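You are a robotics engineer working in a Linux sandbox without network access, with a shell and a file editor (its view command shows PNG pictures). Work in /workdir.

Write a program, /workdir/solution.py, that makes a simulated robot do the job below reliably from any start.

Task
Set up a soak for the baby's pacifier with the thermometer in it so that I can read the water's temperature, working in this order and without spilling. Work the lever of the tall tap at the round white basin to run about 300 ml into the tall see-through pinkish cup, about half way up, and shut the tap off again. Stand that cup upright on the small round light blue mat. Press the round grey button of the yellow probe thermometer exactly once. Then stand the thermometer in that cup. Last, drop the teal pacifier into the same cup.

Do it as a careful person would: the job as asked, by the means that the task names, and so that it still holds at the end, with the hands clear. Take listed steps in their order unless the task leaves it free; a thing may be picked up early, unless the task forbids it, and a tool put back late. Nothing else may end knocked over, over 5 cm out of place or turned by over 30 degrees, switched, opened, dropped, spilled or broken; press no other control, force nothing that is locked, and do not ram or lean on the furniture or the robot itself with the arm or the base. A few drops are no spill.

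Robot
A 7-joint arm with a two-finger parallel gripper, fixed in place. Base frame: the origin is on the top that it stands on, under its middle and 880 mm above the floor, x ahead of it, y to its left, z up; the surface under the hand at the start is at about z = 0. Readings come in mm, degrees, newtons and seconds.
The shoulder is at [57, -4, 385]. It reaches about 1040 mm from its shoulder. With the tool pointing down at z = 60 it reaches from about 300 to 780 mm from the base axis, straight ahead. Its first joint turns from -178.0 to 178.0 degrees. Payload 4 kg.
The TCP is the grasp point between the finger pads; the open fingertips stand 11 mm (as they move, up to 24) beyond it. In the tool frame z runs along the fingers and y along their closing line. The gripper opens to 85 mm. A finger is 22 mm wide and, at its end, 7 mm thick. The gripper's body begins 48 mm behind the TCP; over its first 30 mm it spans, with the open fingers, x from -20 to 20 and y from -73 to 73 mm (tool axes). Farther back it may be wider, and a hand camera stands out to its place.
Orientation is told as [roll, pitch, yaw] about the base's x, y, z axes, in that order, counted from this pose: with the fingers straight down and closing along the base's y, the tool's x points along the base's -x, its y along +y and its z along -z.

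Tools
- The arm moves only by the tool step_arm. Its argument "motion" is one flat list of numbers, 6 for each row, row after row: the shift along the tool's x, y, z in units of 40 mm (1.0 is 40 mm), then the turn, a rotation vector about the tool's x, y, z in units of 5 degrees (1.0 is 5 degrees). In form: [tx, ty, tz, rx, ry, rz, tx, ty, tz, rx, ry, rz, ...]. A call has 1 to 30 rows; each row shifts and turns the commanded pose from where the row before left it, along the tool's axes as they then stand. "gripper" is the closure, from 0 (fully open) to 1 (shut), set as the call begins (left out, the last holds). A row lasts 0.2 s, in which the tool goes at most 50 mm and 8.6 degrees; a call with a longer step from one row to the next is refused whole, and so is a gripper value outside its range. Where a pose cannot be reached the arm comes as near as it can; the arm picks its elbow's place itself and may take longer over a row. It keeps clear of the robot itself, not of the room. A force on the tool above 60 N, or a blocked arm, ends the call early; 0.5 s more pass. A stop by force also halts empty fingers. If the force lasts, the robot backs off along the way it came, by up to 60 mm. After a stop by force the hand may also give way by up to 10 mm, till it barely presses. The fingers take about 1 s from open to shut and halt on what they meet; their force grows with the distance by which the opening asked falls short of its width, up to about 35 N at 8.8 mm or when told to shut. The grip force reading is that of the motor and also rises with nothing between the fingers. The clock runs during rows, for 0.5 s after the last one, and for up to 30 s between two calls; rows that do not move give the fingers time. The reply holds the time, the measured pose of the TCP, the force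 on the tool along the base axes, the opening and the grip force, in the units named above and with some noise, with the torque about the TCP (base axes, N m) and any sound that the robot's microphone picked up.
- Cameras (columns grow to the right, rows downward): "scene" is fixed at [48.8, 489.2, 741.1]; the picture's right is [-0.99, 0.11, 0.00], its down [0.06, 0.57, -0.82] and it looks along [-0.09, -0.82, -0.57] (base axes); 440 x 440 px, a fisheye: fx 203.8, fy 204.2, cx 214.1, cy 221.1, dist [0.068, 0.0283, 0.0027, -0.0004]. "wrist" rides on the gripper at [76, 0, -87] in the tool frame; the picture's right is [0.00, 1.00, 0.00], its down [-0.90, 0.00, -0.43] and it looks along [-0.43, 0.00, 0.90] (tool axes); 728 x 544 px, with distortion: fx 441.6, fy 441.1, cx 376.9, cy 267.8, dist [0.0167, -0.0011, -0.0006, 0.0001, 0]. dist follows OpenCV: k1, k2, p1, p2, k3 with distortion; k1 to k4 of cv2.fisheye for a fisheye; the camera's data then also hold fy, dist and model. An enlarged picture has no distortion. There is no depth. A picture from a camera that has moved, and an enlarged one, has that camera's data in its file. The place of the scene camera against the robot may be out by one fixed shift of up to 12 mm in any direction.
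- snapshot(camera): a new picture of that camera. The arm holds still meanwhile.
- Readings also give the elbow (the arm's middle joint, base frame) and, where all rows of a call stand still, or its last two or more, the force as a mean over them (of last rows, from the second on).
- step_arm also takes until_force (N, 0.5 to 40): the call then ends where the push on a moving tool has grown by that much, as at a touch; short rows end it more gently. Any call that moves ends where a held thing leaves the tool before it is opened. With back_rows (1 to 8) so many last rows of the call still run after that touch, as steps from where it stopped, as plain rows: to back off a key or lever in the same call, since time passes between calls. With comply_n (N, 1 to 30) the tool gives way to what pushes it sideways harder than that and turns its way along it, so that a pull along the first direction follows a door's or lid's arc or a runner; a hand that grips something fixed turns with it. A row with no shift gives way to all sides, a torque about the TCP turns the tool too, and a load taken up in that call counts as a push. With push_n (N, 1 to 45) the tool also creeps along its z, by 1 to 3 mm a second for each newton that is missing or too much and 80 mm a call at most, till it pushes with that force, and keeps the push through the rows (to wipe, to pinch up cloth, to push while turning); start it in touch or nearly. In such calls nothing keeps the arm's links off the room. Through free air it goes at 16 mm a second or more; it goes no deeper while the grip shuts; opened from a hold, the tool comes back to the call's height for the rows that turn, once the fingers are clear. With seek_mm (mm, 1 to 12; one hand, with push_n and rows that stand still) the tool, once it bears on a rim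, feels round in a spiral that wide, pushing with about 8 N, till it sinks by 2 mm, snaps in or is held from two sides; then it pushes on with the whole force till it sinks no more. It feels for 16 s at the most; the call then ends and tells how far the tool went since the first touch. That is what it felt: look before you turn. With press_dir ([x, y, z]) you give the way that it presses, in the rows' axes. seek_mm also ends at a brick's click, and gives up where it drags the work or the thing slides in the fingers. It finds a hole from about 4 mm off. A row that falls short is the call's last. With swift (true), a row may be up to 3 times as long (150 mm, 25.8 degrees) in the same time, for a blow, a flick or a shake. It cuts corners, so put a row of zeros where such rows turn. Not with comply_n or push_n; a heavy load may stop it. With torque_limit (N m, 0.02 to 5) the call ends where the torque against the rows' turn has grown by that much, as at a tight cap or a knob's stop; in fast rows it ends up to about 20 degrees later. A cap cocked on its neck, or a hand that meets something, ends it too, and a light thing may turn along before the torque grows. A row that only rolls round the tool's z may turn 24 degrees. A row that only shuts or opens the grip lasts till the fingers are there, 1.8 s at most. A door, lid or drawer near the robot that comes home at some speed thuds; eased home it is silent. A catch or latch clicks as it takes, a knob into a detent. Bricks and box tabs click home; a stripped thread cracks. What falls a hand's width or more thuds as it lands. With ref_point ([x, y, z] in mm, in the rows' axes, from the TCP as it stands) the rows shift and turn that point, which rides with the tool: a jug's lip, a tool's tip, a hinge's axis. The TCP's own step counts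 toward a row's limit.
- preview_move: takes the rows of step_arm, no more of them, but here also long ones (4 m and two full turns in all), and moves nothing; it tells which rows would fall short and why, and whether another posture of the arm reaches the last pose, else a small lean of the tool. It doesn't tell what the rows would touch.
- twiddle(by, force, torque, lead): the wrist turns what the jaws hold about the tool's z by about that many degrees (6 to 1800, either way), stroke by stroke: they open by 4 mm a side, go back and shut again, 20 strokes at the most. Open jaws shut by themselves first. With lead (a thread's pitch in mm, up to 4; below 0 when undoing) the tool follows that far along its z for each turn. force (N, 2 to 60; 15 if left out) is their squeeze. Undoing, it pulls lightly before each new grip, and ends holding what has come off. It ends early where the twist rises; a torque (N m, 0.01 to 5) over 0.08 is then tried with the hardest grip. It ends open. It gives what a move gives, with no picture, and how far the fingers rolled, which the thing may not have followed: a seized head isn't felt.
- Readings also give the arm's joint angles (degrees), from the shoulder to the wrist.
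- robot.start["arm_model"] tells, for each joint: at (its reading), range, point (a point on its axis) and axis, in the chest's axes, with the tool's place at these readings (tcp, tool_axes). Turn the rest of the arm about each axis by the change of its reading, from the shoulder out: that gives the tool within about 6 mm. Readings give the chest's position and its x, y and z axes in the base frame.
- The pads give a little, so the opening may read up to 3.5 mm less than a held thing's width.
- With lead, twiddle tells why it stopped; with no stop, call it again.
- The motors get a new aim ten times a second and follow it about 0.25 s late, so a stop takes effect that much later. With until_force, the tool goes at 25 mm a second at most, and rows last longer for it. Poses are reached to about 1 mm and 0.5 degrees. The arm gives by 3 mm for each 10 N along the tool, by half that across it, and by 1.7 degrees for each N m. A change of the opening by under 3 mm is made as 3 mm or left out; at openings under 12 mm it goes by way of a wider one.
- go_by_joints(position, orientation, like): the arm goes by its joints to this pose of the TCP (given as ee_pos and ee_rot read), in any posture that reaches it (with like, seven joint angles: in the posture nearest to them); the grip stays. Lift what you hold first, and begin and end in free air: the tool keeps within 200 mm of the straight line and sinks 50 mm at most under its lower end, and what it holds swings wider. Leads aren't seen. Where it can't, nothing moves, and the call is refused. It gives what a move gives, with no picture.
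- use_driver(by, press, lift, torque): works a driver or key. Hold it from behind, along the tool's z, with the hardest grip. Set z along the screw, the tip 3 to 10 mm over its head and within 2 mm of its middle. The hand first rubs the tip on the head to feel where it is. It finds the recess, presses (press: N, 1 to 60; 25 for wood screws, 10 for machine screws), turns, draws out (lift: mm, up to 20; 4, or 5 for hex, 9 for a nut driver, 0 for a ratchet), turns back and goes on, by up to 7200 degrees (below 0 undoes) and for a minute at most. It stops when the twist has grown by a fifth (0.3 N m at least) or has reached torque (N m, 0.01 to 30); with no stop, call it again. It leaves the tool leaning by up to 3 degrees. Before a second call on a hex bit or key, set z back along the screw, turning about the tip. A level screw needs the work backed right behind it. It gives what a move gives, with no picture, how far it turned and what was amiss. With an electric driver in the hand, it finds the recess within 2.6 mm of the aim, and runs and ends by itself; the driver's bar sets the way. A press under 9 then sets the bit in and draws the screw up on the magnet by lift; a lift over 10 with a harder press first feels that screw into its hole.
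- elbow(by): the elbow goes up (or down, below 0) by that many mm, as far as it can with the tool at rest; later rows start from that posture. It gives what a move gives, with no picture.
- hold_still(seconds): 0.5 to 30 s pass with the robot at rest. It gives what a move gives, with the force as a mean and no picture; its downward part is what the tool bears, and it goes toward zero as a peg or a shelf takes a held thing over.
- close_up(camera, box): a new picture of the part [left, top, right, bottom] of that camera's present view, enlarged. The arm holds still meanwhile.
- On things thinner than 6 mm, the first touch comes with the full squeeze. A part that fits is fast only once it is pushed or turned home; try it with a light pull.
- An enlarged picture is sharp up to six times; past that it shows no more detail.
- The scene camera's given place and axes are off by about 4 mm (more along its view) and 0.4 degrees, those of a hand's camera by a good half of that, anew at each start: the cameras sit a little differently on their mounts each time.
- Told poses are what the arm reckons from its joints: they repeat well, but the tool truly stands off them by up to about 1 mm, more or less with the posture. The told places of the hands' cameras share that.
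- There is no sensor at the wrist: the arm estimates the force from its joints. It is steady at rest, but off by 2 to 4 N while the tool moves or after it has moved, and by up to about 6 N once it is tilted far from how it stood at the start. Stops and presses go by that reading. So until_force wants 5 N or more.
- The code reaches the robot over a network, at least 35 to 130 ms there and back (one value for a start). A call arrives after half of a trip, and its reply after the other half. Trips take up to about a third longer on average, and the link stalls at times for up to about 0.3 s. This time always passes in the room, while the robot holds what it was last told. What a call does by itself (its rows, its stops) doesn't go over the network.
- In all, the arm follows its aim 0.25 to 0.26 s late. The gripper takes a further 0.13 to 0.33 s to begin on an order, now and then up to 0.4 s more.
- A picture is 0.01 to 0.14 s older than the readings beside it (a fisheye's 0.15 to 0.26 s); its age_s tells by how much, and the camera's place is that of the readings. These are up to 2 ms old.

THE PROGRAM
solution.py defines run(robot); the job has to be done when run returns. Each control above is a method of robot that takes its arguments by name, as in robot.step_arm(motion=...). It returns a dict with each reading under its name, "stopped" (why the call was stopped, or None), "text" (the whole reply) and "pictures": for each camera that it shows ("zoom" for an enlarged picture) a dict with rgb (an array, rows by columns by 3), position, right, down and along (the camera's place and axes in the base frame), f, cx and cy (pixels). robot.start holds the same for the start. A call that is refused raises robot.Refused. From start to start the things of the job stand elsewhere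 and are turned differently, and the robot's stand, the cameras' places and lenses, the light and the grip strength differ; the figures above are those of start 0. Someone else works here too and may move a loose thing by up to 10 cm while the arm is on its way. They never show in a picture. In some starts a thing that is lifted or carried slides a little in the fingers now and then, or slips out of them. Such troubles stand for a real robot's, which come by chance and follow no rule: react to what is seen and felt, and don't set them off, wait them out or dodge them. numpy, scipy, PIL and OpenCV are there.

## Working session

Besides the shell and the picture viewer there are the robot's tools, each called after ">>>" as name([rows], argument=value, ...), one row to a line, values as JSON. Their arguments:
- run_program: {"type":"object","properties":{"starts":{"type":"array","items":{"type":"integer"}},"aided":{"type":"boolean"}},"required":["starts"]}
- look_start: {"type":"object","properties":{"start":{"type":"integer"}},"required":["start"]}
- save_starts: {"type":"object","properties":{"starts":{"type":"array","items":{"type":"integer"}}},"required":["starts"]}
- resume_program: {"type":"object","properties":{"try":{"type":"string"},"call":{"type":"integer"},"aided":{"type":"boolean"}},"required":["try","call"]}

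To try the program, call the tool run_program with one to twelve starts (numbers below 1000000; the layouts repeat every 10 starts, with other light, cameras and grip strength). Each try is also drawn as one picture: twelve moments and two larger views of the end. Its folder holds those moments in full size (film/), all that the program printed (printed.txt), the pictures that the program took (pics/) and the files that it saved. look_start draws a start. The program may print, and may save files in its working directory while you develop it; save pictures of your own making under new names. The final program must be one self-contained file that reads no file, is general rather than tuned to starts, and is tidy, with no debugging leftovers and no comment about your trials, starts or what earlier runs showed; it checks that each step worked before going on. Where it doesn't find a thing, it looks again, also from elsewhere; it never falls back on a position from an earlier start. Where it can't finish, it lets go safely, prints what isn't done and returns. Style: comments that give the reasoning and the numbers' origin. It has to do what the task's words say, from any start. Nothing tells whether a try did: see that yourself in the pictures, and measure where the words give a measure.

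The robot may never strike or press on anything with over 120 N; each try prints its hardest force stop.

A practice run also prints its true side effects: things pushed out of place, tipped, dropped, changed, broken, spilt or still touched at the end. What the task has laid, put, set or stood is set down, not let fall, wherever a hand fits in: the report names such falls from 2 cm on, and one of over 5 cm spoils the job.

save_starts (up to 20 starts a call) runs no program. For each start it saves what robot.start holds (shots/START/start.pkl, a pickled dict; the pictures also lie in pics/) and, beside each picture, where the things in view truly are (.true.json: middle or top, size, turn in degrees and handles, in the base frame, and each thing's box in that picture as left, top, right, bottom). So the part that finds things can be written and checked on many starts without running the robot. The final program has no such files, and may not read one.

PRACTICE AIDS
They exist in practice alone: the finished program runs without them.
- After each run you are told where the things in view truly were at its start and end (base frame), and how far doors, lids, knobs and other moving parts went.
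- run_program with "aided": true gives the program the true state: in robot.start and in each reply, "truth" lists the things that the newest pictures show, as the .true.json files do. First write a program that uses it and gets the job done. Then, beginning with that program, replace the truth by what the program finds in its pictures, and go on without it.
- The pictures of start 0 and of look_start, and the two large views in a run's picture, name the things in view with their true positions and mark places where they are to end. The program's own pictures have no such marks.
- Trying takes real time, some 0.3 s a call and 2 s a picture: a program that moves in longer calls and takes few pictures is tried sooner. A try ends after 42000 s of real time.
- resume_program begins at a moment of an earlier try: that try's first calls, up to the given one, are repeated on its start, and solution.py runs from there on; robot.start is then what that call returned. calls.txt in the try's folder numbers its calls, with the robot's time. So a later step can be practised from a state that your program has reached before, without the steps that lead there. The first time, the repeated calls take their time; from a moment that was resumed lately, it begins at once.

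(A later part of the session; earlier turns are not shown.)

```bash
cd /workdir; cat src/b_arm.py
```

```text
# ---------------------------------------------------------------- the arm and its surroundings

class Kinematics:
    """The arm's model, for many postures (rows of seven joint angles) at once."""

    def __init__(self, start):
        model, chest = start["arm_model"], np.array(start["chest axes"]).T
        origin = np.array(start["chest position"])
        self.home = np.array(model["at"])
        self.low, self.high = np.array(model["range"]).T
        self.points = np.array(model["point"]) @ chest.T + origin
        self.axes = np.array(model["axis"]) @ chest.T
        self.axes /= np.linalg.norm(self.axes, axis=1, keepdims=True)
        self.tcp = chest @ model["tcp"] + origin
        self.tool = Rotation.from_matrix(chest @ np.array(model["tool_axes"]).T).as_matrix()

    def forward(self, q):
        """TCP, tool axes, and a point and direction of each joint's axis."""
        angles = np.radians(q - self.home)
        rot, shift = np.tile(np.eye(3), (len(q), 1, 1)), np.zeros((len(q), 3))
        points, axes = [], []
        for point, axis, angle in zip(self.points, self.axes, angles.T):
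            points.append(rot @ point + shift)
            axes.append(rot @ axis)
            rot = rot @ Rotation.from_rotvec(np.outer(angle, axis)).as_matrix()
            shift = points[-1] - rot @ point
        return rot @ self.tcp + shift, rot @ self.tool, np.stack(points, 1), np.stack(axes, 1)

    def solve(self, q, position, axes, steps, tidy=0.0):
        """Move postures to a pose by the least joint motion, which is also what step_arm does.

        `tidy` draws the spare freedom toward an elbow on top and a wrist in mid range.
        Returns the postures and whether each arrived, 2 degrees inside the joints' ranges.
        """
        arm = 300.0  # weighs a shift against a turn
        for step in range(steps + 1):
            tcp, tool, points, joints = self.forward(q)
            twist = Rotation.from_matrix(axes @ tool.transpose(0, 2, 1)).as_rotvec()
            error = np.hstack([(position - tcp) / arm, twist])
            if step == steps:
                return q, np.linalg.norm(error, axis=1) < 0.006
            moves = np.concatenate([np.cross(joints, tcp[:, None] - points) / arm, joints], 2)
            inverse = moves @ np.linalg.inv(moves.transpose(0, 2, 1) @ moves + 1e-3 * np.eye(6))
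            change = np.degrees(inverse @ error[..., None])[..., 0]
            if step < steps - 6:
                pull = -tidy * (q * [0, 0, 1, 0, 0.3, 0, 0.3])[..., None]
                change += (pull - inverse @ (moves.transpose(0, 2, 1) @ pull))[..., 0]
            change /= np.maximum(1, np.abs(change).max(axis=1, keepdims=True) / 20)
            q = np.clip(q + change, self.low + 2, self.high - 2)

    def spheres(self, q, hand):
        """Centres (postures x spheres x 3) and radii that cover the hand and the arm's links."""
        tcp, tool, points, _ = self.forward(q)
        centres = [tcp[:, None] + hand[:, :3] @ tool.transpose(0, 2, 1)]
        radii = [hand[:, 3]]
        for inner, outer, count, radius in ((5, 6, 5, 48), (3, 5, 7, 52), (2, 3, 4, 56)):
            share = np.linspace(0, 0.85, count)[:, None]
            centres.append(points[:, [inner]] * (1 - share) + points[:, [outer]] * share)
            radii.append(np.full(count, radius))
        return np.concatenate(centres, 1), np.concatenate(radii)


class Room:
    """What the arm has to keep clear of: the counter, the wall, and named clouds of points."""

    FAR = 60.0  # gaps wider than this all count the same

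    def __init__(self):
        self.basin, self.clouds = None, {}

    def set(self, name, points):
        self.clouds[name] = cKDTree(points)

    def forget(self, name):
        self.clouds.pop(name, None)

    def set_basin(self, basin):
        self.basin = basin
        self.set("basin", basin.to_base(lathe(BASIN_PROFILE)))
        line = polyline([p for corners, _ in TAP_TUBES for p in corners], 6.0)
        radius = np.where(line[:, 2] < 170, 20.0, 11.0)[:, None]
        self.set("tap", basin.to_base(np.vstack(
            [line + radius * d for d in np.vstack([np.eye(3), -np.eye(3)])])))
        self.set("lever", basin.to_base(polyline([LEVER_PIVOT, LEVER_PIVOT + LEVER_LENGTH * UP], 6)))

    def gaps(self, centres, radii, ignore=()):
        """The narrowest gap between the spheres and anything else, for each posture."""
        gap = np.full(centres.shape[:2], np.inf) if "counter" in ignore else centres[..., 2]
        if self.basin is not None:
            x, y, z = np.moveaxis(self.basin.from_base(centres), -1, 0)
            shelves = np.maximum([x - SHELF_END_X, y - SHELF_Y, SHELF_UNDERSIDE - z], 0)
            gap = np.minimum(gap, np.minimum(y - WALL_Y, np.linalg.norm(shelves, axis=0)))
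        for name, tree in self.clouds.items():
            if name not in ignore:
                reach = self.FAR + radii.max()
                gap = np.minimum(gap, tree.query(centres, distance_upper_bound=reach)[0])
        return np.minimum((gap - radii).min(axis=1), self.FAR)


class Arm:
    """Moves the arm, and keeps its newest readings."""

    def __init__(self, robot, room):
        self.robot, self.room = robot, room
        self.model = Kinematics(robot.start)
        self.random = np.random.default_rng(0)
        self.load = np.zeros((0, 4))  # spheres round what the hand holds, in the tool frame
        self.take(robot.start)

    def take(self, reply):
        self.reply = reply
        self.position = np.array(reply["ee_pos"], float)
        self.axes = Rotation.from_euler("xyz", reply["ee_rot"], degrees=True).as_matrix() @ TOOL_DOWN
        self.joints = np.array(reply["joint angles"], float)
        self.opening = reply["width"]
        return reply

    def look(self):
        return View(self.robot.snapshot(camera="wrist")["pictures"]["wrist"], self)

    def grip(self, opening):
        self.take(self.robot.step_arm(motion=[0.0] * 12, gripper=1 - opening / FULL_OPENING))

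    def follow(self, poses, **options):
        """One row for each pose, 30 rows to a call. Returns why it stopped early, or None."""
        for first in range(0, len(poses), 30):
            rows, (p, axes) = [], (self.position, self.axes)
            for next_p, next_axes in poses[first:first + 30]:
                rows += list(axes.T @ (next_p - p) / 40)
                rows += list(Rotation.from_matrix(axes.T @ next_axes).as_rotvec(degrees=True) / 5)
                p, axes = next_p, next_axes
            reply = self.take(self.robot.step_arm(motion=[float(r) for r in rows], **options))
            if reply["stopped"]:
                return reply["stopped"]
        return None

    def line_to(self, position, axes, speed, smooth=True):
        """Poses 0.2 s apart on a straight line, by default starting and ending gently."""
        twist = Rotation.from_matrix(axes @ self.axes.T).as_rotvec()
        # A degree of turn counts as 6 mm, so that both limits of a row are met at about 240 mm/s.
        length = max(np.linalg.norm(position - self.position), 6 * np.degrees(np.linalg.norm(twist)))
        count = int(length * (np.pi / 2 if smooth else 1) / (0.2 * speed)) + 1
        shares = np.arange(1, count + 1) / count
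        shares = (1 - np.cos(np.pi * shares)) / 2 if smooth else shares
        return [(self.position + s * (position - self.position),
                 Rotation.from_rotvec(s * twist).as_matrix() @ self.axes) for s in shares]

    def move(self, position, axes=None, speed=200.0):
        """A straight move that has to arrive."""
        stopped = self.follow(self.line_to(position, self.axes if axes is None else axes, speed))
        if stopped or np.linalg.norm(self.position - position) > 12:
            raise Failed(f"the arm did not get to {np.round(position)} ({stopped or 'out of reach'})")

    def feel(self, position, axes=None, speed=25.0, force=6.0):
        """A slow straight move that ends at a touch. Returns whether it touched."""
        poses = self.line_to(position, self.axes if axes is None else axes, speed, smooth=False)
        return self.follow(poses, until_force=force) is not None

    def gaps(self, q, opening=None, ignore=(), load=None):
        hand = np.vstack([hand_spheres(self.opening if opening is None else opening),
                          self.load if load is None else load])
        centres, radii = self.model.spheres(q, hand)
        # The robot's own column, 55 mm round its first joint, is in the way of the hand only.
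        own = centres[:, :len(hand)] - self.model.points[0] * [1, 1, 0]
        own[..., 2] = np.maximum(own[..., 2] - self.model.points[1, 2], 0)
        own = (np.linalg.norm(own, axis=2) - 55 - hand[:, 3]).min(axis=1)
        return np.minimum(own, self.room.gaps(centres, radii, ignore))

    def trace(self, q, ways):
        """Postures along straight moves through each way's poses, and which ways can be done."""
        postures, done = [q], np.ones(len(q), bool)
        for leg in range(len(ways[0])):
            p0, axes0 = self.model.forward(q)[:2]
            p1, axes1 = (np.array([way[leg][k] for way in ways]) for k in (0, 1))
            twist = Rotation.from_matrix(axes1 @ axes0.transpose(0, 2, 1)).as_rotvec()
            count = int(max(np.linalg.norm(p1 - p0, axis=1).max() / 25, np.abs(twist).max() / 0.1)) + 1
            for s in np.arange(1, count + 1) / count:
                axes = Rotation.from_rotvec(s * twist).as_matrix() @ axes0
                q, arrived = self.model.solve(q, p0 + s * (p1 - p0), axes, 5)
                postures.append(q)
                done &= arrived
        return np.stack(postures, 1), done

    def rank(self, ways, costs=None, gap=3.0, **check):
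        """Ways (lists of poses) that are in reach and clear, best first: (index, first posture)."""
        costs = np.zeros(len(ways)) if costs is None else np.asarray(costs, float)
        # Seeds: the present posture, and elbow on top with the wrist rolled to either side.
        seeds = [[-azimuth_of(way[0][0]), 45, 0, 95, j5, j6, j7] for way in ways
                 for j5, j6, j7 in ((0, 30, 0), (0, 30, 120), (0, 30, -120), (80, -30, 60),
                                    (-80, -30, -60))]
        seeds = np.array(seeds, float) * [-1, 1, 1, 1, 1, 1, 1]
        index = np.r_[np.repeat(np.arange(len(ways)), 5), np.arange(len(ways))]
        seeds = np.vstack([seeds, np.tile(self.joints, (len(ways), 1))])
        p, axes = (np.array([ways[i][0][k] for i in index]) for k in (0, 1))
        q, arrived = self.model.solve(seeds, p, axes, 40, tidy=0.2)
        arrived &= q[:, 1] > -15  # leaning over backward leaves the joints too little range
        _, distinct = np.unique(np.c_[index, np.round(q / 15)][arrived], axis=0, return_index=True)
        q, index = q[arrived][distinct], index[arrived][distinct]
        if len(q):
            postures, done = self.trace(q, [ways[i] for i in index])
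            postures, index = postures[done], index[done]
        if not len(index):
            return []
        gaps = self.gaps(postures.reshape(-1, 7), **check).reshape(len(index), -1).min(axis=1)
        spare = np.minimum(postures - self.model.low, self.model.high - postures).min(axis=(1, 2))
        # A point of cost stands for about 10 degrees of joint travel.
        cost = (costs[index] + np.maximum(25 - gaps, 0) ** 2 / 10 + np.maximum(10 - spare, 0)
                + np.abs(postures[:, 0] - self.joints).max(axis=1) / 10
                + np.abs(postures[:, 0, 2]) / 15)
        return [(index[i], postures[i, 0]) for i in np.argsort(cost) if gaps[i] >= gap]

    def route(self, goal):
        """Postures that lead to `goal` by clear straight lines in joint space, or None."""
        def narrowest(starts, ends):
            share = np.linspace(0, 1, 20)[:, None, None]
            q = (starts * (1 - share) + ends * share).reshape(-1, 7)
            return self.gaps(q).reshape(20, -1).min(axis=0)

        wanted = min(30.0, self.gaps(np.array([self.joints, goal])).min() - 3)
        if narrowest(self.joints[None], goal[None])[0] >= wanted:
            return [goal]
        for spread in (10, 20, 35):
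            share = self.random.uniform(0.1, 0.9, (80, 1))
            vias = self.joints + share * (goal - self.joints) + self.random.normal(0, spread, (80, 7))
            vias[:, 1] -= spread  # a more upright upper arm lifts the hand
            vias = np.clip(vias, self.model.low + 5, self.model.high - 5)
            vias = vias[self.gaps(vias) >= wanted]
            if len(vias):
                vias = vias[np.minimum(narrowest(self.joints, vias), narrowest(vias, goal)) >= wanted]
            if len(vias):
                length = np.linalg.norm(vias - self.joints, axis=1) + np.linalg.norm(vias - goal, axis=1)
                return [vias[np.argmin(length)], goal]
        return None

    def swing(self, goal):
        """Go to a posture along the straight line in joint space."""
        start = self.joints
        tcp, axes = self.model.forward(np.linspace(start, goal, 9))[:2]
        # go_by_joints refuses arcs that sink 50 mm or bulge 200 mm: those go in two halves.
        bulge = np.linalg.norm(tcp - np.linspace(tcp[0], tcp[-1], 9), axis=1).max()
        if bulge > 150 or tcp[:, 2].min() < min(tcp[0, 2], tcp[-1, 2]) - 35:
            self.swing((start + goal) / 2)
            return self.swing(goal)
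        angles = Rotation.from_matrix(axes[-1] @ TOOL_DOWN).as_euler("xyz", degrees=True)
        reply = self.take(self.robot.go_by_joints(
            position=tcp[-1].tolist(), orientation=angles.tolist(), like=goal.tolist()))
        if reply["stopped"]:
            raise Failed(f"the arm was stopped on its way ({reply['stopped']})")

    def reach(self, ways, costs=None, **check):
        """Go to the first pose of the best way that can be got to. Returns its index, or None."""
        for index, posture in self.rank(ways, costs, **check)[:8]:
            route = self.route(posture)
            if route is None:
                continue
            try:
                for goal in route:
                    self.swing(goal)
            except self.robot.Refused:
                continue
            return index
        return None
```

```bash
cd /workdir; cat src/c_view.py; cat dev/off.py; cat dev/lib0.py
```

```text
# ---------------------------------------------------------------- pictures

class View:
    """A wrist picture with its camera, in colours that do not depend on the light."""

    def __init__(self, picture, arm):
        self.eye = np.array(picture["position"], float)
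        self.axes = np.column_stack([picture["right"], picture["down"], picture["along"]])
        self.focal = np.array([picture["f"], picture.get("fy", picture["f"])])
        self.centre = np.array([picture["cx"], picture["cy"]])
        self.distortion = np.array(picture.get("dist", np.zeros(5)), float)
        rgb = picture["rgb"].astype(np.float32)
        self.valid = np.ones(rgb.shape[:2], np.uint8)
        self.hide_hand(arm)
        # Logarithms turn shade into an offset. The brighter, colourless part of any picture here
        # is white tile or basin, which gives the colour of the light.
        log = np.log(cv2.GaussianBlur(rgb, (0, 0), 0.7) + 12)
        seen = log[::3, ::3][self.valid[::3, ::3] > 0]
        seen = seen[(seen.max(axis=1) < np.log(262)) & (np.ptp(seen, axis=1) < 0.3)]
        bright = seen[seen.mean(axis=1) >= np.percentile(seen.mean(axis=1), 50)]
        red, green, blue = np.moveaxis(log - np.median(bright, axis=0), -1, 0)
        self.light = (red + green + blue) / 3
        self.red = red - green    # above 0 toward red, below 0 toward teal
        self.blue = blue - green  # above 0 toward blue, below 0 toward yellow

    def hide_hand(self, arm):
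        """Blank the fingers out, by drawing the hand's model over the picture."""
        for sphere in hand_spheres(arm.opening):
            if sphere[2] > -70:
                centre = arm.position + arm.axes @ sphere[:3]
                skin = centre + (sphere[3] + 2) * lathe([(0, -1), (0.8, -0.7), (1, 0), (0.8, 0.7), (0, 1)], 0.5)
                hull = cv2.convexHull(np.int32(np.clip(self.project(skin), -4000, 4000)))
                cv2.fillConvexPoly(self.valid, hull, 0)

    def project(self, points):
        local = (points - self.eye) @ self.axes
        flat = np.clip(local[..., :2] / np.maximum(local[..., 2:], 1.0), -3, 3)
        r2 = (flat ** 2).sum(axis=-1, keepdims=True)
        flat = flat * (1 + self.distortion[0] * r2 + self.distortion[1] * r2 * r2)
        return flat * self.focal + self.centre

    def rays(self, pixels):
        """Directions through pixels, scaled to 1 along the view."""
        flat = (np.asarray(pixels, float) - self.centre) / self.focal
        r2 = (flat ** 2).sum(axis=-1, keepdims=True)
        flat = flat / (1 + self.distortion[0] * r2 + self.distortion[1] * r2 * r2)
        return np.concatenate([flat, np.ones_like(r2)], axis=-1) @ self.axes.T

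    def on_plane(self, pixels, z):
        rays = self.rays(pixels)
        return self.eye + rays * (z - self.eye[2]) / np.minimum(rays[..., 2:], -1e-3)

    def sample(self, image, pixels):
        """Values of one of this view's images at pixels; NaN outside and behind the fingers."""
        flat = np.float32(pixels).reshape(-1, 2)
        padded = np.zeros((-(-len(flat) // 1024) * 1024, 2), np.float32)  # remap wants short rows
        padded[:len(flat)] = flat
        image = np.where(self.valid > 0, image, np.nan).astype(np.float32)
        values = cv2.remap(image, padded.reshape(-1, 1024, 2), None, cv2.INTER_LINEAR,
                           borderValue=np.nan)
        return values.ravel()[:len(flat)].reshape(pixels.shape[:-1])

    def plan(self, middle, half, step):
        """A square grid of level points about `middle`, and the pixels that show them."""
        ticks = np.arange(-half, half + step / 2, step)
        points = middle + np.stack([*np.meshgrid(ticks, ticks), np.zeros((len(ticks),) * 2)], -1)
        return points, self.project(points)

import glob,os,pickle,json,time,sys
for _f in sorted(glob.glob('/workdir/src/[a-x]_*.py')): exec(compile(open(_f).read(),_f,'exec'))
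np.set_printoptions(precision=1,suppress=True,linewidth=160)
class FakeArm:
    def __init__(s,d,w=85.):
        C=np.column_stack([d['right'],d['down'],d['along']])
        CAMR=np.array([[0,1,0],[-.9021,0,-.4316],[-.4316,0,.9021]]).T
        s.axes=C@CAMR.T; s.position=np.array(d['position'])-s.axes@CAMERA_AT; s.opening=w
def mk(d,w=85.):
    v=View(d,FakeArm(d,w)); v.rgb=d['rgb']; return v
def loadv(f,w=85.):
    d=json.load(open(f[:-4]+'.json')); d['rgb']=cv2.imread(f)[...,::-1].copy(); return mk(d,w)
def start(i): return pickle.load(open(f'/workdir/shots/{i}/start.pkl','rb'))
def tile(ims,cols,out='/tmp/m.png',s=1.):
    ims=[cv2.resize(i,None,fx=s,fy=s,interpolation=cv2.INTER_AREA) for i in ims]
    while len(ims)%cols: ims.append(ims[0]*0)
    cv2.imwrite(out,np.vstack([np.hstack(ims[i:i+cols]) for i in range(0,len(ims),cols)]))
def g8(x,lo,hi): return cv2.cvtColor(np.uint8(np.clip(np.nan_to_num((x-lo)/(hi-lo)),0,1)*255),cv2.COLOR_GRAY2BGR)
def dots(im,uv,col=(0,0,255),r=1):
    for p in np.reshape(uv,(-1,2)):
        if np.all(np.abs(p)<5000): cv2.circle(im,(int(round(p[0]*16)),int(round(p[1]*16))),int(r*16),col,-1,cv2.LINE_AA,4)
LAY={0:(0,0),1:(0,100),2:(-45,0),3:(45,50),4:(0,0),5:(45,0),6:(0,100),7:(45,0),8:(0,100),9:(0,0)}
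def true_basin(i):
    a,s=LAY[i%10]; p=turn(UP,a)@[900-s,-230,0]; return Basin(p[0],p[1],a)
import numpy as np, cv2, pickle, json, os
from scipy.spatial.transform import Rotation as Rot
R0=np.diag([-1.,1.,-1.])
def unit(v):
    v=np.asarray(v,float); return v/np.linalg.norm(v)
def rpy2R(r): return Rot.from_euler('xyz',r,degrees=True).as_matrix()@R0
def R2rpy(R): return Rot.from_matrix(R@R0).as_euler('xyz',degrees=True).tolist()
CAMP=np.array([76.,0,-87]); CAMR=np.array([[0,1,0],[-.9021,0,-.4316],[-.4316,0,.9021]]).T
def look_pose(cam,target,down=(0,0,-1)):
    a=unit(np.subtract(target,cam)); r=unit(np.cross(down,a)); d=np.cross(a,r)
    R=np.column_stack([r,d,a])@CAMR.T
    R=Rot.from_matrix(R).as_matrix()
    return np.asarray(cam,float)-R@CAMP,R
class Arm:
    def __init__(s,robot):
        s.r=robot; s.last=robot.start; s.sync()
    def sync(s):
        s.p=np.array(s.last['ee_pos'],float); s.R=rpy2R(s.last['ee_rot'])
    def rows(s,p,R,mm=45,deg=8):
        dv=Rot.from_matrix(s.R.T@R).as_rotvec(degrees=True)
        n=int(max(1,np.ceil(np.linalg.norm(p-s.p)/mm),np.ceil(np.linalg.norm(dv)/deg)))
        out=[];Rk=s.R.copy();dR=Rot.from_rotvec(dv/n,degrees=True).as_matrix()
        for k in range(n):
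            out.append(list(Rk.T@(p-s.p)/n/40)+list(dv/n/5)); Rk=Rk@dR
        return out
    def move(s,p,R=None,mm=45,deg=8,**kw):
        p=np.array(p,float); R=s.R if R is None else R
        rows=s.rows(p,R,mm,deg)
        for i in range(0,len(rows),30):
            s.last=s.r.step_arm(motion=[float(x) for r in rows[i:i+30] for x in r],**kw)
            if s.last['stopped']:
                print('STOP',s.last['stopped']); break
        s.sync()
        err=np.linalg.norm(s.p-p)
        print('move',np.round(p),np.round(R2rpy(R)),'err %.1f'%err,s.last['joint angles'],s.last['ft_force'],s.last['time_s'])
        return s.last
    def snap(s,cam='wrist'):
        return s.r.snapshot(camera=cam)
class Kin:
    def __init__(s,start):
        m=start['arm_model']; s.q0=np.array(m['at']); s.lim=np.array(m['range'])
        C=np.array(start['chest axes']).T; c=np.array(start['chest position'])
        s.pt=np.array(m['point'])@C.T+c; s.ax=np.array([unit(a) for a in m['axis']])@C.T
        s.tcp=C@np.array(m['tcp'])+c; s.R=Rot.from_matrix(C@np.array(m['tool_axes']).T).as_matrix()
    def fk(s,q):
        R=np.eye(3);t=np.zeros(3);P=[];A=[]
        for i in range(7):
            P.append(R@s.pt[i]+t);A.append(R@s.ax[i])
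            Ri=cv2.Rodrigues(s.ax[i]*np.radians(q[i]-s.q0[i]))[0]
            t=t+R@(s.pt[i]-Ri@s.pt[i]);R=R@Ri
        return R@s.tcp+t,R@s.R,np.array(P),np.array(A)
    def ik(s,p,R,q,it=60,pref=None):
        q=np.array(q,float)
        for _ in range(it):
            pk,Rk,P,A=s.fk(q)
            e=np.r_[(p-pk)/300,cv2.Rodrigues(R@Rk.T)[0].ravel()]
            if np.linalg.norm(e)<1e-3 and pref is None: break
            J=np.vstack([np.cross(A,pk-P).T/300,A.T])
            Ji=J.T@np.linalg.inv(J@J.T+1e-3*np.eye(6))
            dq=np.degrees(Ji@e)
            if pref is not None: dq+=(np.eye(7)-Ji@J)@(pref-q)*.2
            q=np.clip(q+dq/max(1,np.abs(dq).max()/15),s.lim[:,0],s.lim[:,1])
        pk,Rk,_,_=s.fk(q)
        return q,np.linalg.norm(pk-p),np.degrees(np.linalg.norm(cv2.Rodrigues(R@Rk.T)[0]))
class Cam:
    def __init__(s,d):
        s.rgb=d.get('rgb'); s.p=np.array(d['position'],float)
        s.R=np.column_stack([d['right'],d['down'],d['along']]); s.R=Rot.from_matrix(s.R).as_matrix()
        s.K=np.array([[d['f'],0,d['cx']],[0,d.get('fy',d['f']),d['cy']],[0,0,1.]]); s.D=np.array(d.get('dist',[0,0,0,0,0]),float)
    def rays(s,uv):
        n=cv2.undistortPoints(np.asarray(uv,float).reshape(-1,1,2),s.K,s.D).reshape(-1,2)
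        d=np.c_[n,np.ones(len(n))]@s.R.T
        return d/np.linalg.norm(d,axis=1,keepdims=True)
    def proj(s,P):
        c=(np.asarray(P,float).reshape(-1,3)-s.p)@s.R
        return cv2.projectPoints(c,np.zeros(3),np.zeros(3),s.K,s.D)[0].reshape(-1,2)
    def plane(s,uv,z):
        d=s.rays(uv); return s.p+d*((z-s.p[2])/d[:,2])[:,None]
def load(f):
    d=json.load(open(f[:-4]+'.json')); d['rgb']=cv2.imread(f)[...,::-1].copy(); return Cam(d)
def tri(obs):
    A=np.zeros((3,3));b=np.zeros(3)
    for c,uv in obs:
        d=c.rays([uv])[0];M=np.eye(3)-np.outer(d,d);A+=M;b+=M@c.p
    P=np.linalg.solve(A,b)
    return P,[float(np.round(np.linalg.norm(c.proj(P)[0]-uv),1)) for c,uv in obs]
def toolR(az,tilt,lean=0.,roll=0.):
    a,t=np.radians([az,tilt])
    z=np.array([np.sin(t)*np.cos(a),np.sin(t)*np.sin(a),-np.cos(t)]);x=np.array([np.cos(t)*np.cos(a),np.cos(t)*np.sin(a),np.sin(t)])
    R=np.column_stack([x,np.cross(z,x),z])
    return Rot.from_rotvec(np.array([np.cos(a),np.sin(a),0])*lean,degrees=True).as_matrix()@R@Rot.from_rotvec([0,0,roll],degrees=True).as_matrix()
def hv(az): return np.array([np.cos(np.radians(az)),np.sin(np.radians(az)),0.])
UP=np.array([0,0,1.])
def grip(a,w,n=3):
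    a.last=a.r.step_arm(motion=[0.]*6*n,gripper=float(np.clip(1-w/85,0,1))); a.sync()
    print('grip',w,'->',a.last['width'],a.last['grasp_force'],a.last['ft_force'],a.last['ft_torque'],a.last['time_s'])
def tr(a,*names):
    r=a.snap()
    for t in r.get('truth',[]):
        if any(n in t['name'] for n in names): print('   TRUE',{k:v for k,v in t.items() if k not in('box','size','moves','shut_open','axis')})
    return r
np.set_printoptions(precision=1,suppress=True)
def arc(a,piv,axis,deg,n,hold=0,back=None,**kw):
    rows=[];p0,R0_=a.p.copy(),a.R.copy()
    seq=[deg*(k+1)/n for k in range(n)]+[deg]*hold
    if back is not None: seq+=[deg+(back-deg)*(k+1)/n for k in range(n)]
    p,R=p0,R0_
    for d in seq:
        Q=Rot.from_rotvec(np.array(axis,float)*d,degrees=True).as_matrix()
        p1,R1=piv+Q@(p0-piv),Q@R0_
        rows+=list(R.T@(p1-p)/40)+list(Rot.from_matrix(R.T@R1).as_rotvec(degrees=True)/5);p,R=p1,R1
    a.last=a.r.step_arm(motion=[float(x) for x in rows],**kw);a.sync()
    print('arc',deg,a.p,a.last['ft_force'],a.last['ft_torque'],a.last['width'],a.last['time_s'],a.last['stopped'],[l for l in a.last['text'].split('\n')[11:]])
def cup_pose(c,az,tilt=38,side=1):
    return np.array(c,float)+side*44.5*hv(az+90)+[0,0,127],toolR(az,tilt,-side*5.7)
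def zoom(a,P,half):
    c=Cam(a.snap()['pictures']['wrist']); u,v=c.proj(P)[0]
    h=half*441/np.linalg.norm(c.p-P)
    a.r.close_up(camera='wrist',box=[int(max(0,u-h*1.33)),int(max(0,v-h)),int(min(727,u+h*1.33)),int(min(543,v+h))])
def gj(a,p,R,like):
    a.last=a.r.go_by_joints(position=[float(x) for x in p],orientation=R2rpy(R),like=like); a.sync(); print('gj',a.p,a.last['joint angles'],a.last['time_s'],a.last['stopped'])
```

```bash
cd /workdir; cat dev/e1.py; cat dev/t2.py; cat dev/t3.py; ls runs/002_start3/pics runs/003_start0/pics | head -80; cat shots/0/pics/*wrist.true.json | head -c 3000
```

```text
def run(robot):
    a=Arm(robot); k=Kin(robot.start) if 'arm_model' in robot.start else None
    c=np.array([274,-62.6,7.]); u=hv(-143); al=15
    R=toolR(37,-al); G=c-68*u
    tipz=22  # fingertip beyond TCP at ~28 opening
    back=tipz-(5-11*np.sin(np.radians(al)))/np.cos(np.radians(al))
    p=G-back*R[:,2]
    a.move(p+[0,0,60],R,gripper=1-52/85); tr(a,'thermo')
    a.move(p+[0,0,1],R,mm=10,until_force=8); tr(a,'thermo')
    grip(a,0,5); tr(a,'thermo')
    pg,Rg=a.p.copy(),a.R.copy()
    tip_t=Rg.T@(c+85*u-pg); print('tip in tool',tip_t)
    a.move(a.p+[0,0,200],R,mm=25); tr(a,'thermo')
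    be=15; t=90-al-be; az=-40; cup=np.array([628,-35,4.])
    R=toolR(az,t)
    tip=cup+[0,0,3+3+4]
    p=tip-R@tip_t
    Rv=toolR(az,t+8)
    pv=cup+[0,0,165]-Rv@tip_t
    gj(a,pv,Rv,[20,30,0,100,0,0,0]); tr(a,'thermo')
    a.move(cup+[0,0,30]-Rv@tip_t,Rv,mm=15); tr(a,'thermo','measuring')
    a.move(p,R,mm=5,deg=2); tr(a,'thermo','measuring')
    grip(a,50,5); tr(a,'thermo','measuring')
    a.move(a.p-40*R[:,2]+[0,0,40],R,mm=12); tr(a,'thermo','measuring')
    a.move(a.p+[0,0,60],R); tr(a,'thermo','measuring')
    R=toolR(-10,15)
    gj(a,[660,-234,200],R,[-20,30,0,100,0,30,0]); tr(a,'paci')
    N=np.array([681,-242,18.])
    p=N-22*R[:,2]
    a.move(p+[0,0,40],R,gripper=1-40/85); tr(a,'paci')
    a.move(p,R,mm=10,until_force=8); tr(a,'paci')
    grip(a,0,5); tr(a,'paci')
    a.move(p+[0,0,30],R,mm=10); tr(a,'paci')
    a.move(p+[-30,0,220],R,mm=30); tr(a,'paci')
    D=cup-18*hv(az)
    R=toolR(az,0)
    a.move(D+[0,0,240],R,mm=30); tr(a,'paci')
    a.move(D+[0,0,150],R,mm=10,until_force=6); tr(a,'paci','thermo')
    grip(a,35,5); tr(a,'paci','thermo')
    a.move(D+[0,0,300],R,mm=20); tr(a,'paci','thermo')
    a.move(*look_pose((480,30,330),(628,-35,80))); tr(a,'paci','thermo'); zoom(a,np.array([628,-35,90.]),100)
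exec(open('/workdir/dev/lib0.py').read())
ang={2:-45,3:45,5:45,7:45}
ims=[]
for i in range(10):
    a=np.radians(ang.get(i,0))
    X,Y=np.meshgrid(np.arange(100,1200,2.5),np.arange(250,-700,-2.5))
    P=np.c_[(X*np.cos(a)-Y*np.sin(a)).ravel(),(X*np.sin(a)+Y*np.cos(a)).ravel(),np.zeros(X.size)]
    out=np.zeros(X.shape+(3,),np.uint8)
    for j in (i+10,i):
        c=Cam(pickle.load(open(f'/workdir/shots/{j}/start.pkl','rb'))['pictures']['wrist'])
        uv=c.proj(P).astype(np.float32).reshape(X.shape+(2,))
        im=cv2.remap(c.rgb,uv[...,0],uv[...,1],cv2.INTER_LINEAR)
        m=im.max(2)>45; out[m]=im[m]
    out=out[...,::-1].copy()
    for p in [(480,-225),(900,-228),(615,-369),(0+200,0)]: cv2.drawMarker(out,(int((p[0]-100)/2.5),int((250-p[1])/2.5)),(0,0,255),0,10)
    cv2.putText(out,str(i),(5,20),0,.7,(0,255,0),2)
    ims.append(out)
ims+= [ims[0]*0]*2
cv2.imwrite('/tmp/m.png',np.vstack([np.hstack(ims[i:i+4]) for i in (0,4,8)]))
exec(open('/workdir/dev/lib0.py').read())
from scipy.optimize import least_squares
np.set_printoptions(precision=1,suppress=True)
C={n:load(f'/workdir/runs/004_start0/pics/{n:03d}_wrist.png') for n in (5,8,10,12,15,17)}
off={5:(0,0),8:(728,0),10:(1456,0),12:(0,544),15:(728,544),17:(1456,544)}
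o={5:[(290,249),(418,355),(89,395),(380,275),(160,291)],8:[(925,267),(1087,410),(1030,298),(760,303)],10:[(1750,310),(1880,366),(1540,405)],12:[(285,680),(95,870),(459,825),(400,716),(160,731)],15:[(865,766),(1000,806),(735,781)],17:[(1755,810),(1890,900),(1460,910),(1600,834)]}
def res(x):
    return np.concatenate([np.linalg.norm(C[k].plane(np.array(v)-off[k],x[2])[:,:2]-x[:2],axis=1)-x[3] for k,v in o.items()])
s=least_squares(res,[900,-230,120,190]);print(s.x,s.fun)
# side view of tap: rectify on plane x=900
ims=[]
for k in (17,5):
    Y,Z=np.meshgrid(np.arange(-200,-560,-.6),np.arange(450,-20,-.6))
    uv=C[k].proj(np.c_[np.full(Y.size,900),Y.ravel(),Z.ravel()]).astype(np.float32).reshape(Y.shape+(2,))
    im=cv2.remap(C[k].rgb,uv[...,0],uv[...,1],cv2.INTER_CUBIC)[...,::-1].copy()
    for z in range(0,451,50): cv2.line(im,(0,int((450-z)/.6)),(10,int((450-z)/.6)),(0,0,255));cv2.putText(im,str(z),(12,int((450-z)/.6)+4),0,.4,(0,0,255))
    for y in range(-250,-551,-50): cv2.line(im,(int((-200-y)/.6),0),(int((-200-y)/.6),10),(0,0,255));cv2.putText(im,str(y),(int((-200-y)/.6)-15,22),0,.4,(0,0,255))
    ims.append(im)
cv2.imwrite('/tmp/m.png',np.hstack(ims))
runs/002_start3/pics:
000_scene.json
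000_scene.png
000_wrist.json
000_wrist.png

runs/003_start0/pics:
000_scene.json
000_scene.png
000_wrist.json
000_wrist.png
002_wrist.json
002_wrist.png
004_wrist.json
004_wrist.png
006_wrist.json
006_wrist.png
009_wrist.json
009_wrist.png
011_wrist.json
011_wrist.png
012_zoom.json
012_zoom.png
{"time_s": 0.0, "things": [{"name": "measuring cup", "centre": [739.0, 50.0, 68.0], "size": [100.0, 95.0, 135.0], "yaw": -91.0, "tilt": 0, "foot_top_z": [0.0, 135.0], "box": [331, 306, 414, 419]}, {"name": "drip mat", "centre": [627.0, -34.0, 2.0], "size": [92.0, 92.0, 4.0], "yaw": -73.0, "tilt": 0, "foot_top_z": [0.0, 4.0], "box": [277, 226, 345, 288]}, {"name": "probe thermometer start button", "centre": [333.0, -18.0, 16.0], "handles": [[333.0, -18.0, 18.0]], "moves": "slides", "axis": [0.0, 0.0, -1.0], "now": -0.0, "shut_open": [0.0, 2.0], "box": [300, 0, 311, 14]}, {"name": "probe thermometer", "centre": [274.0, -62.0, 7.0], "size": [170.0, 28.0, 14.0], "yaw": -143.0, "tilt": 0, "foot_top_z": [0.0, 14.0], "box": [267, -14, 322, 24]}, {"name": "pacifier", "centre": [681.0, -234.0, 17.0], "size": [42.0, 51.0, 36.0], "yaw": 180.0, "tilt": 0, "foot_top_z": [-1.0, 35.0], "box": [151, 280, 190, 308]}]}
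```

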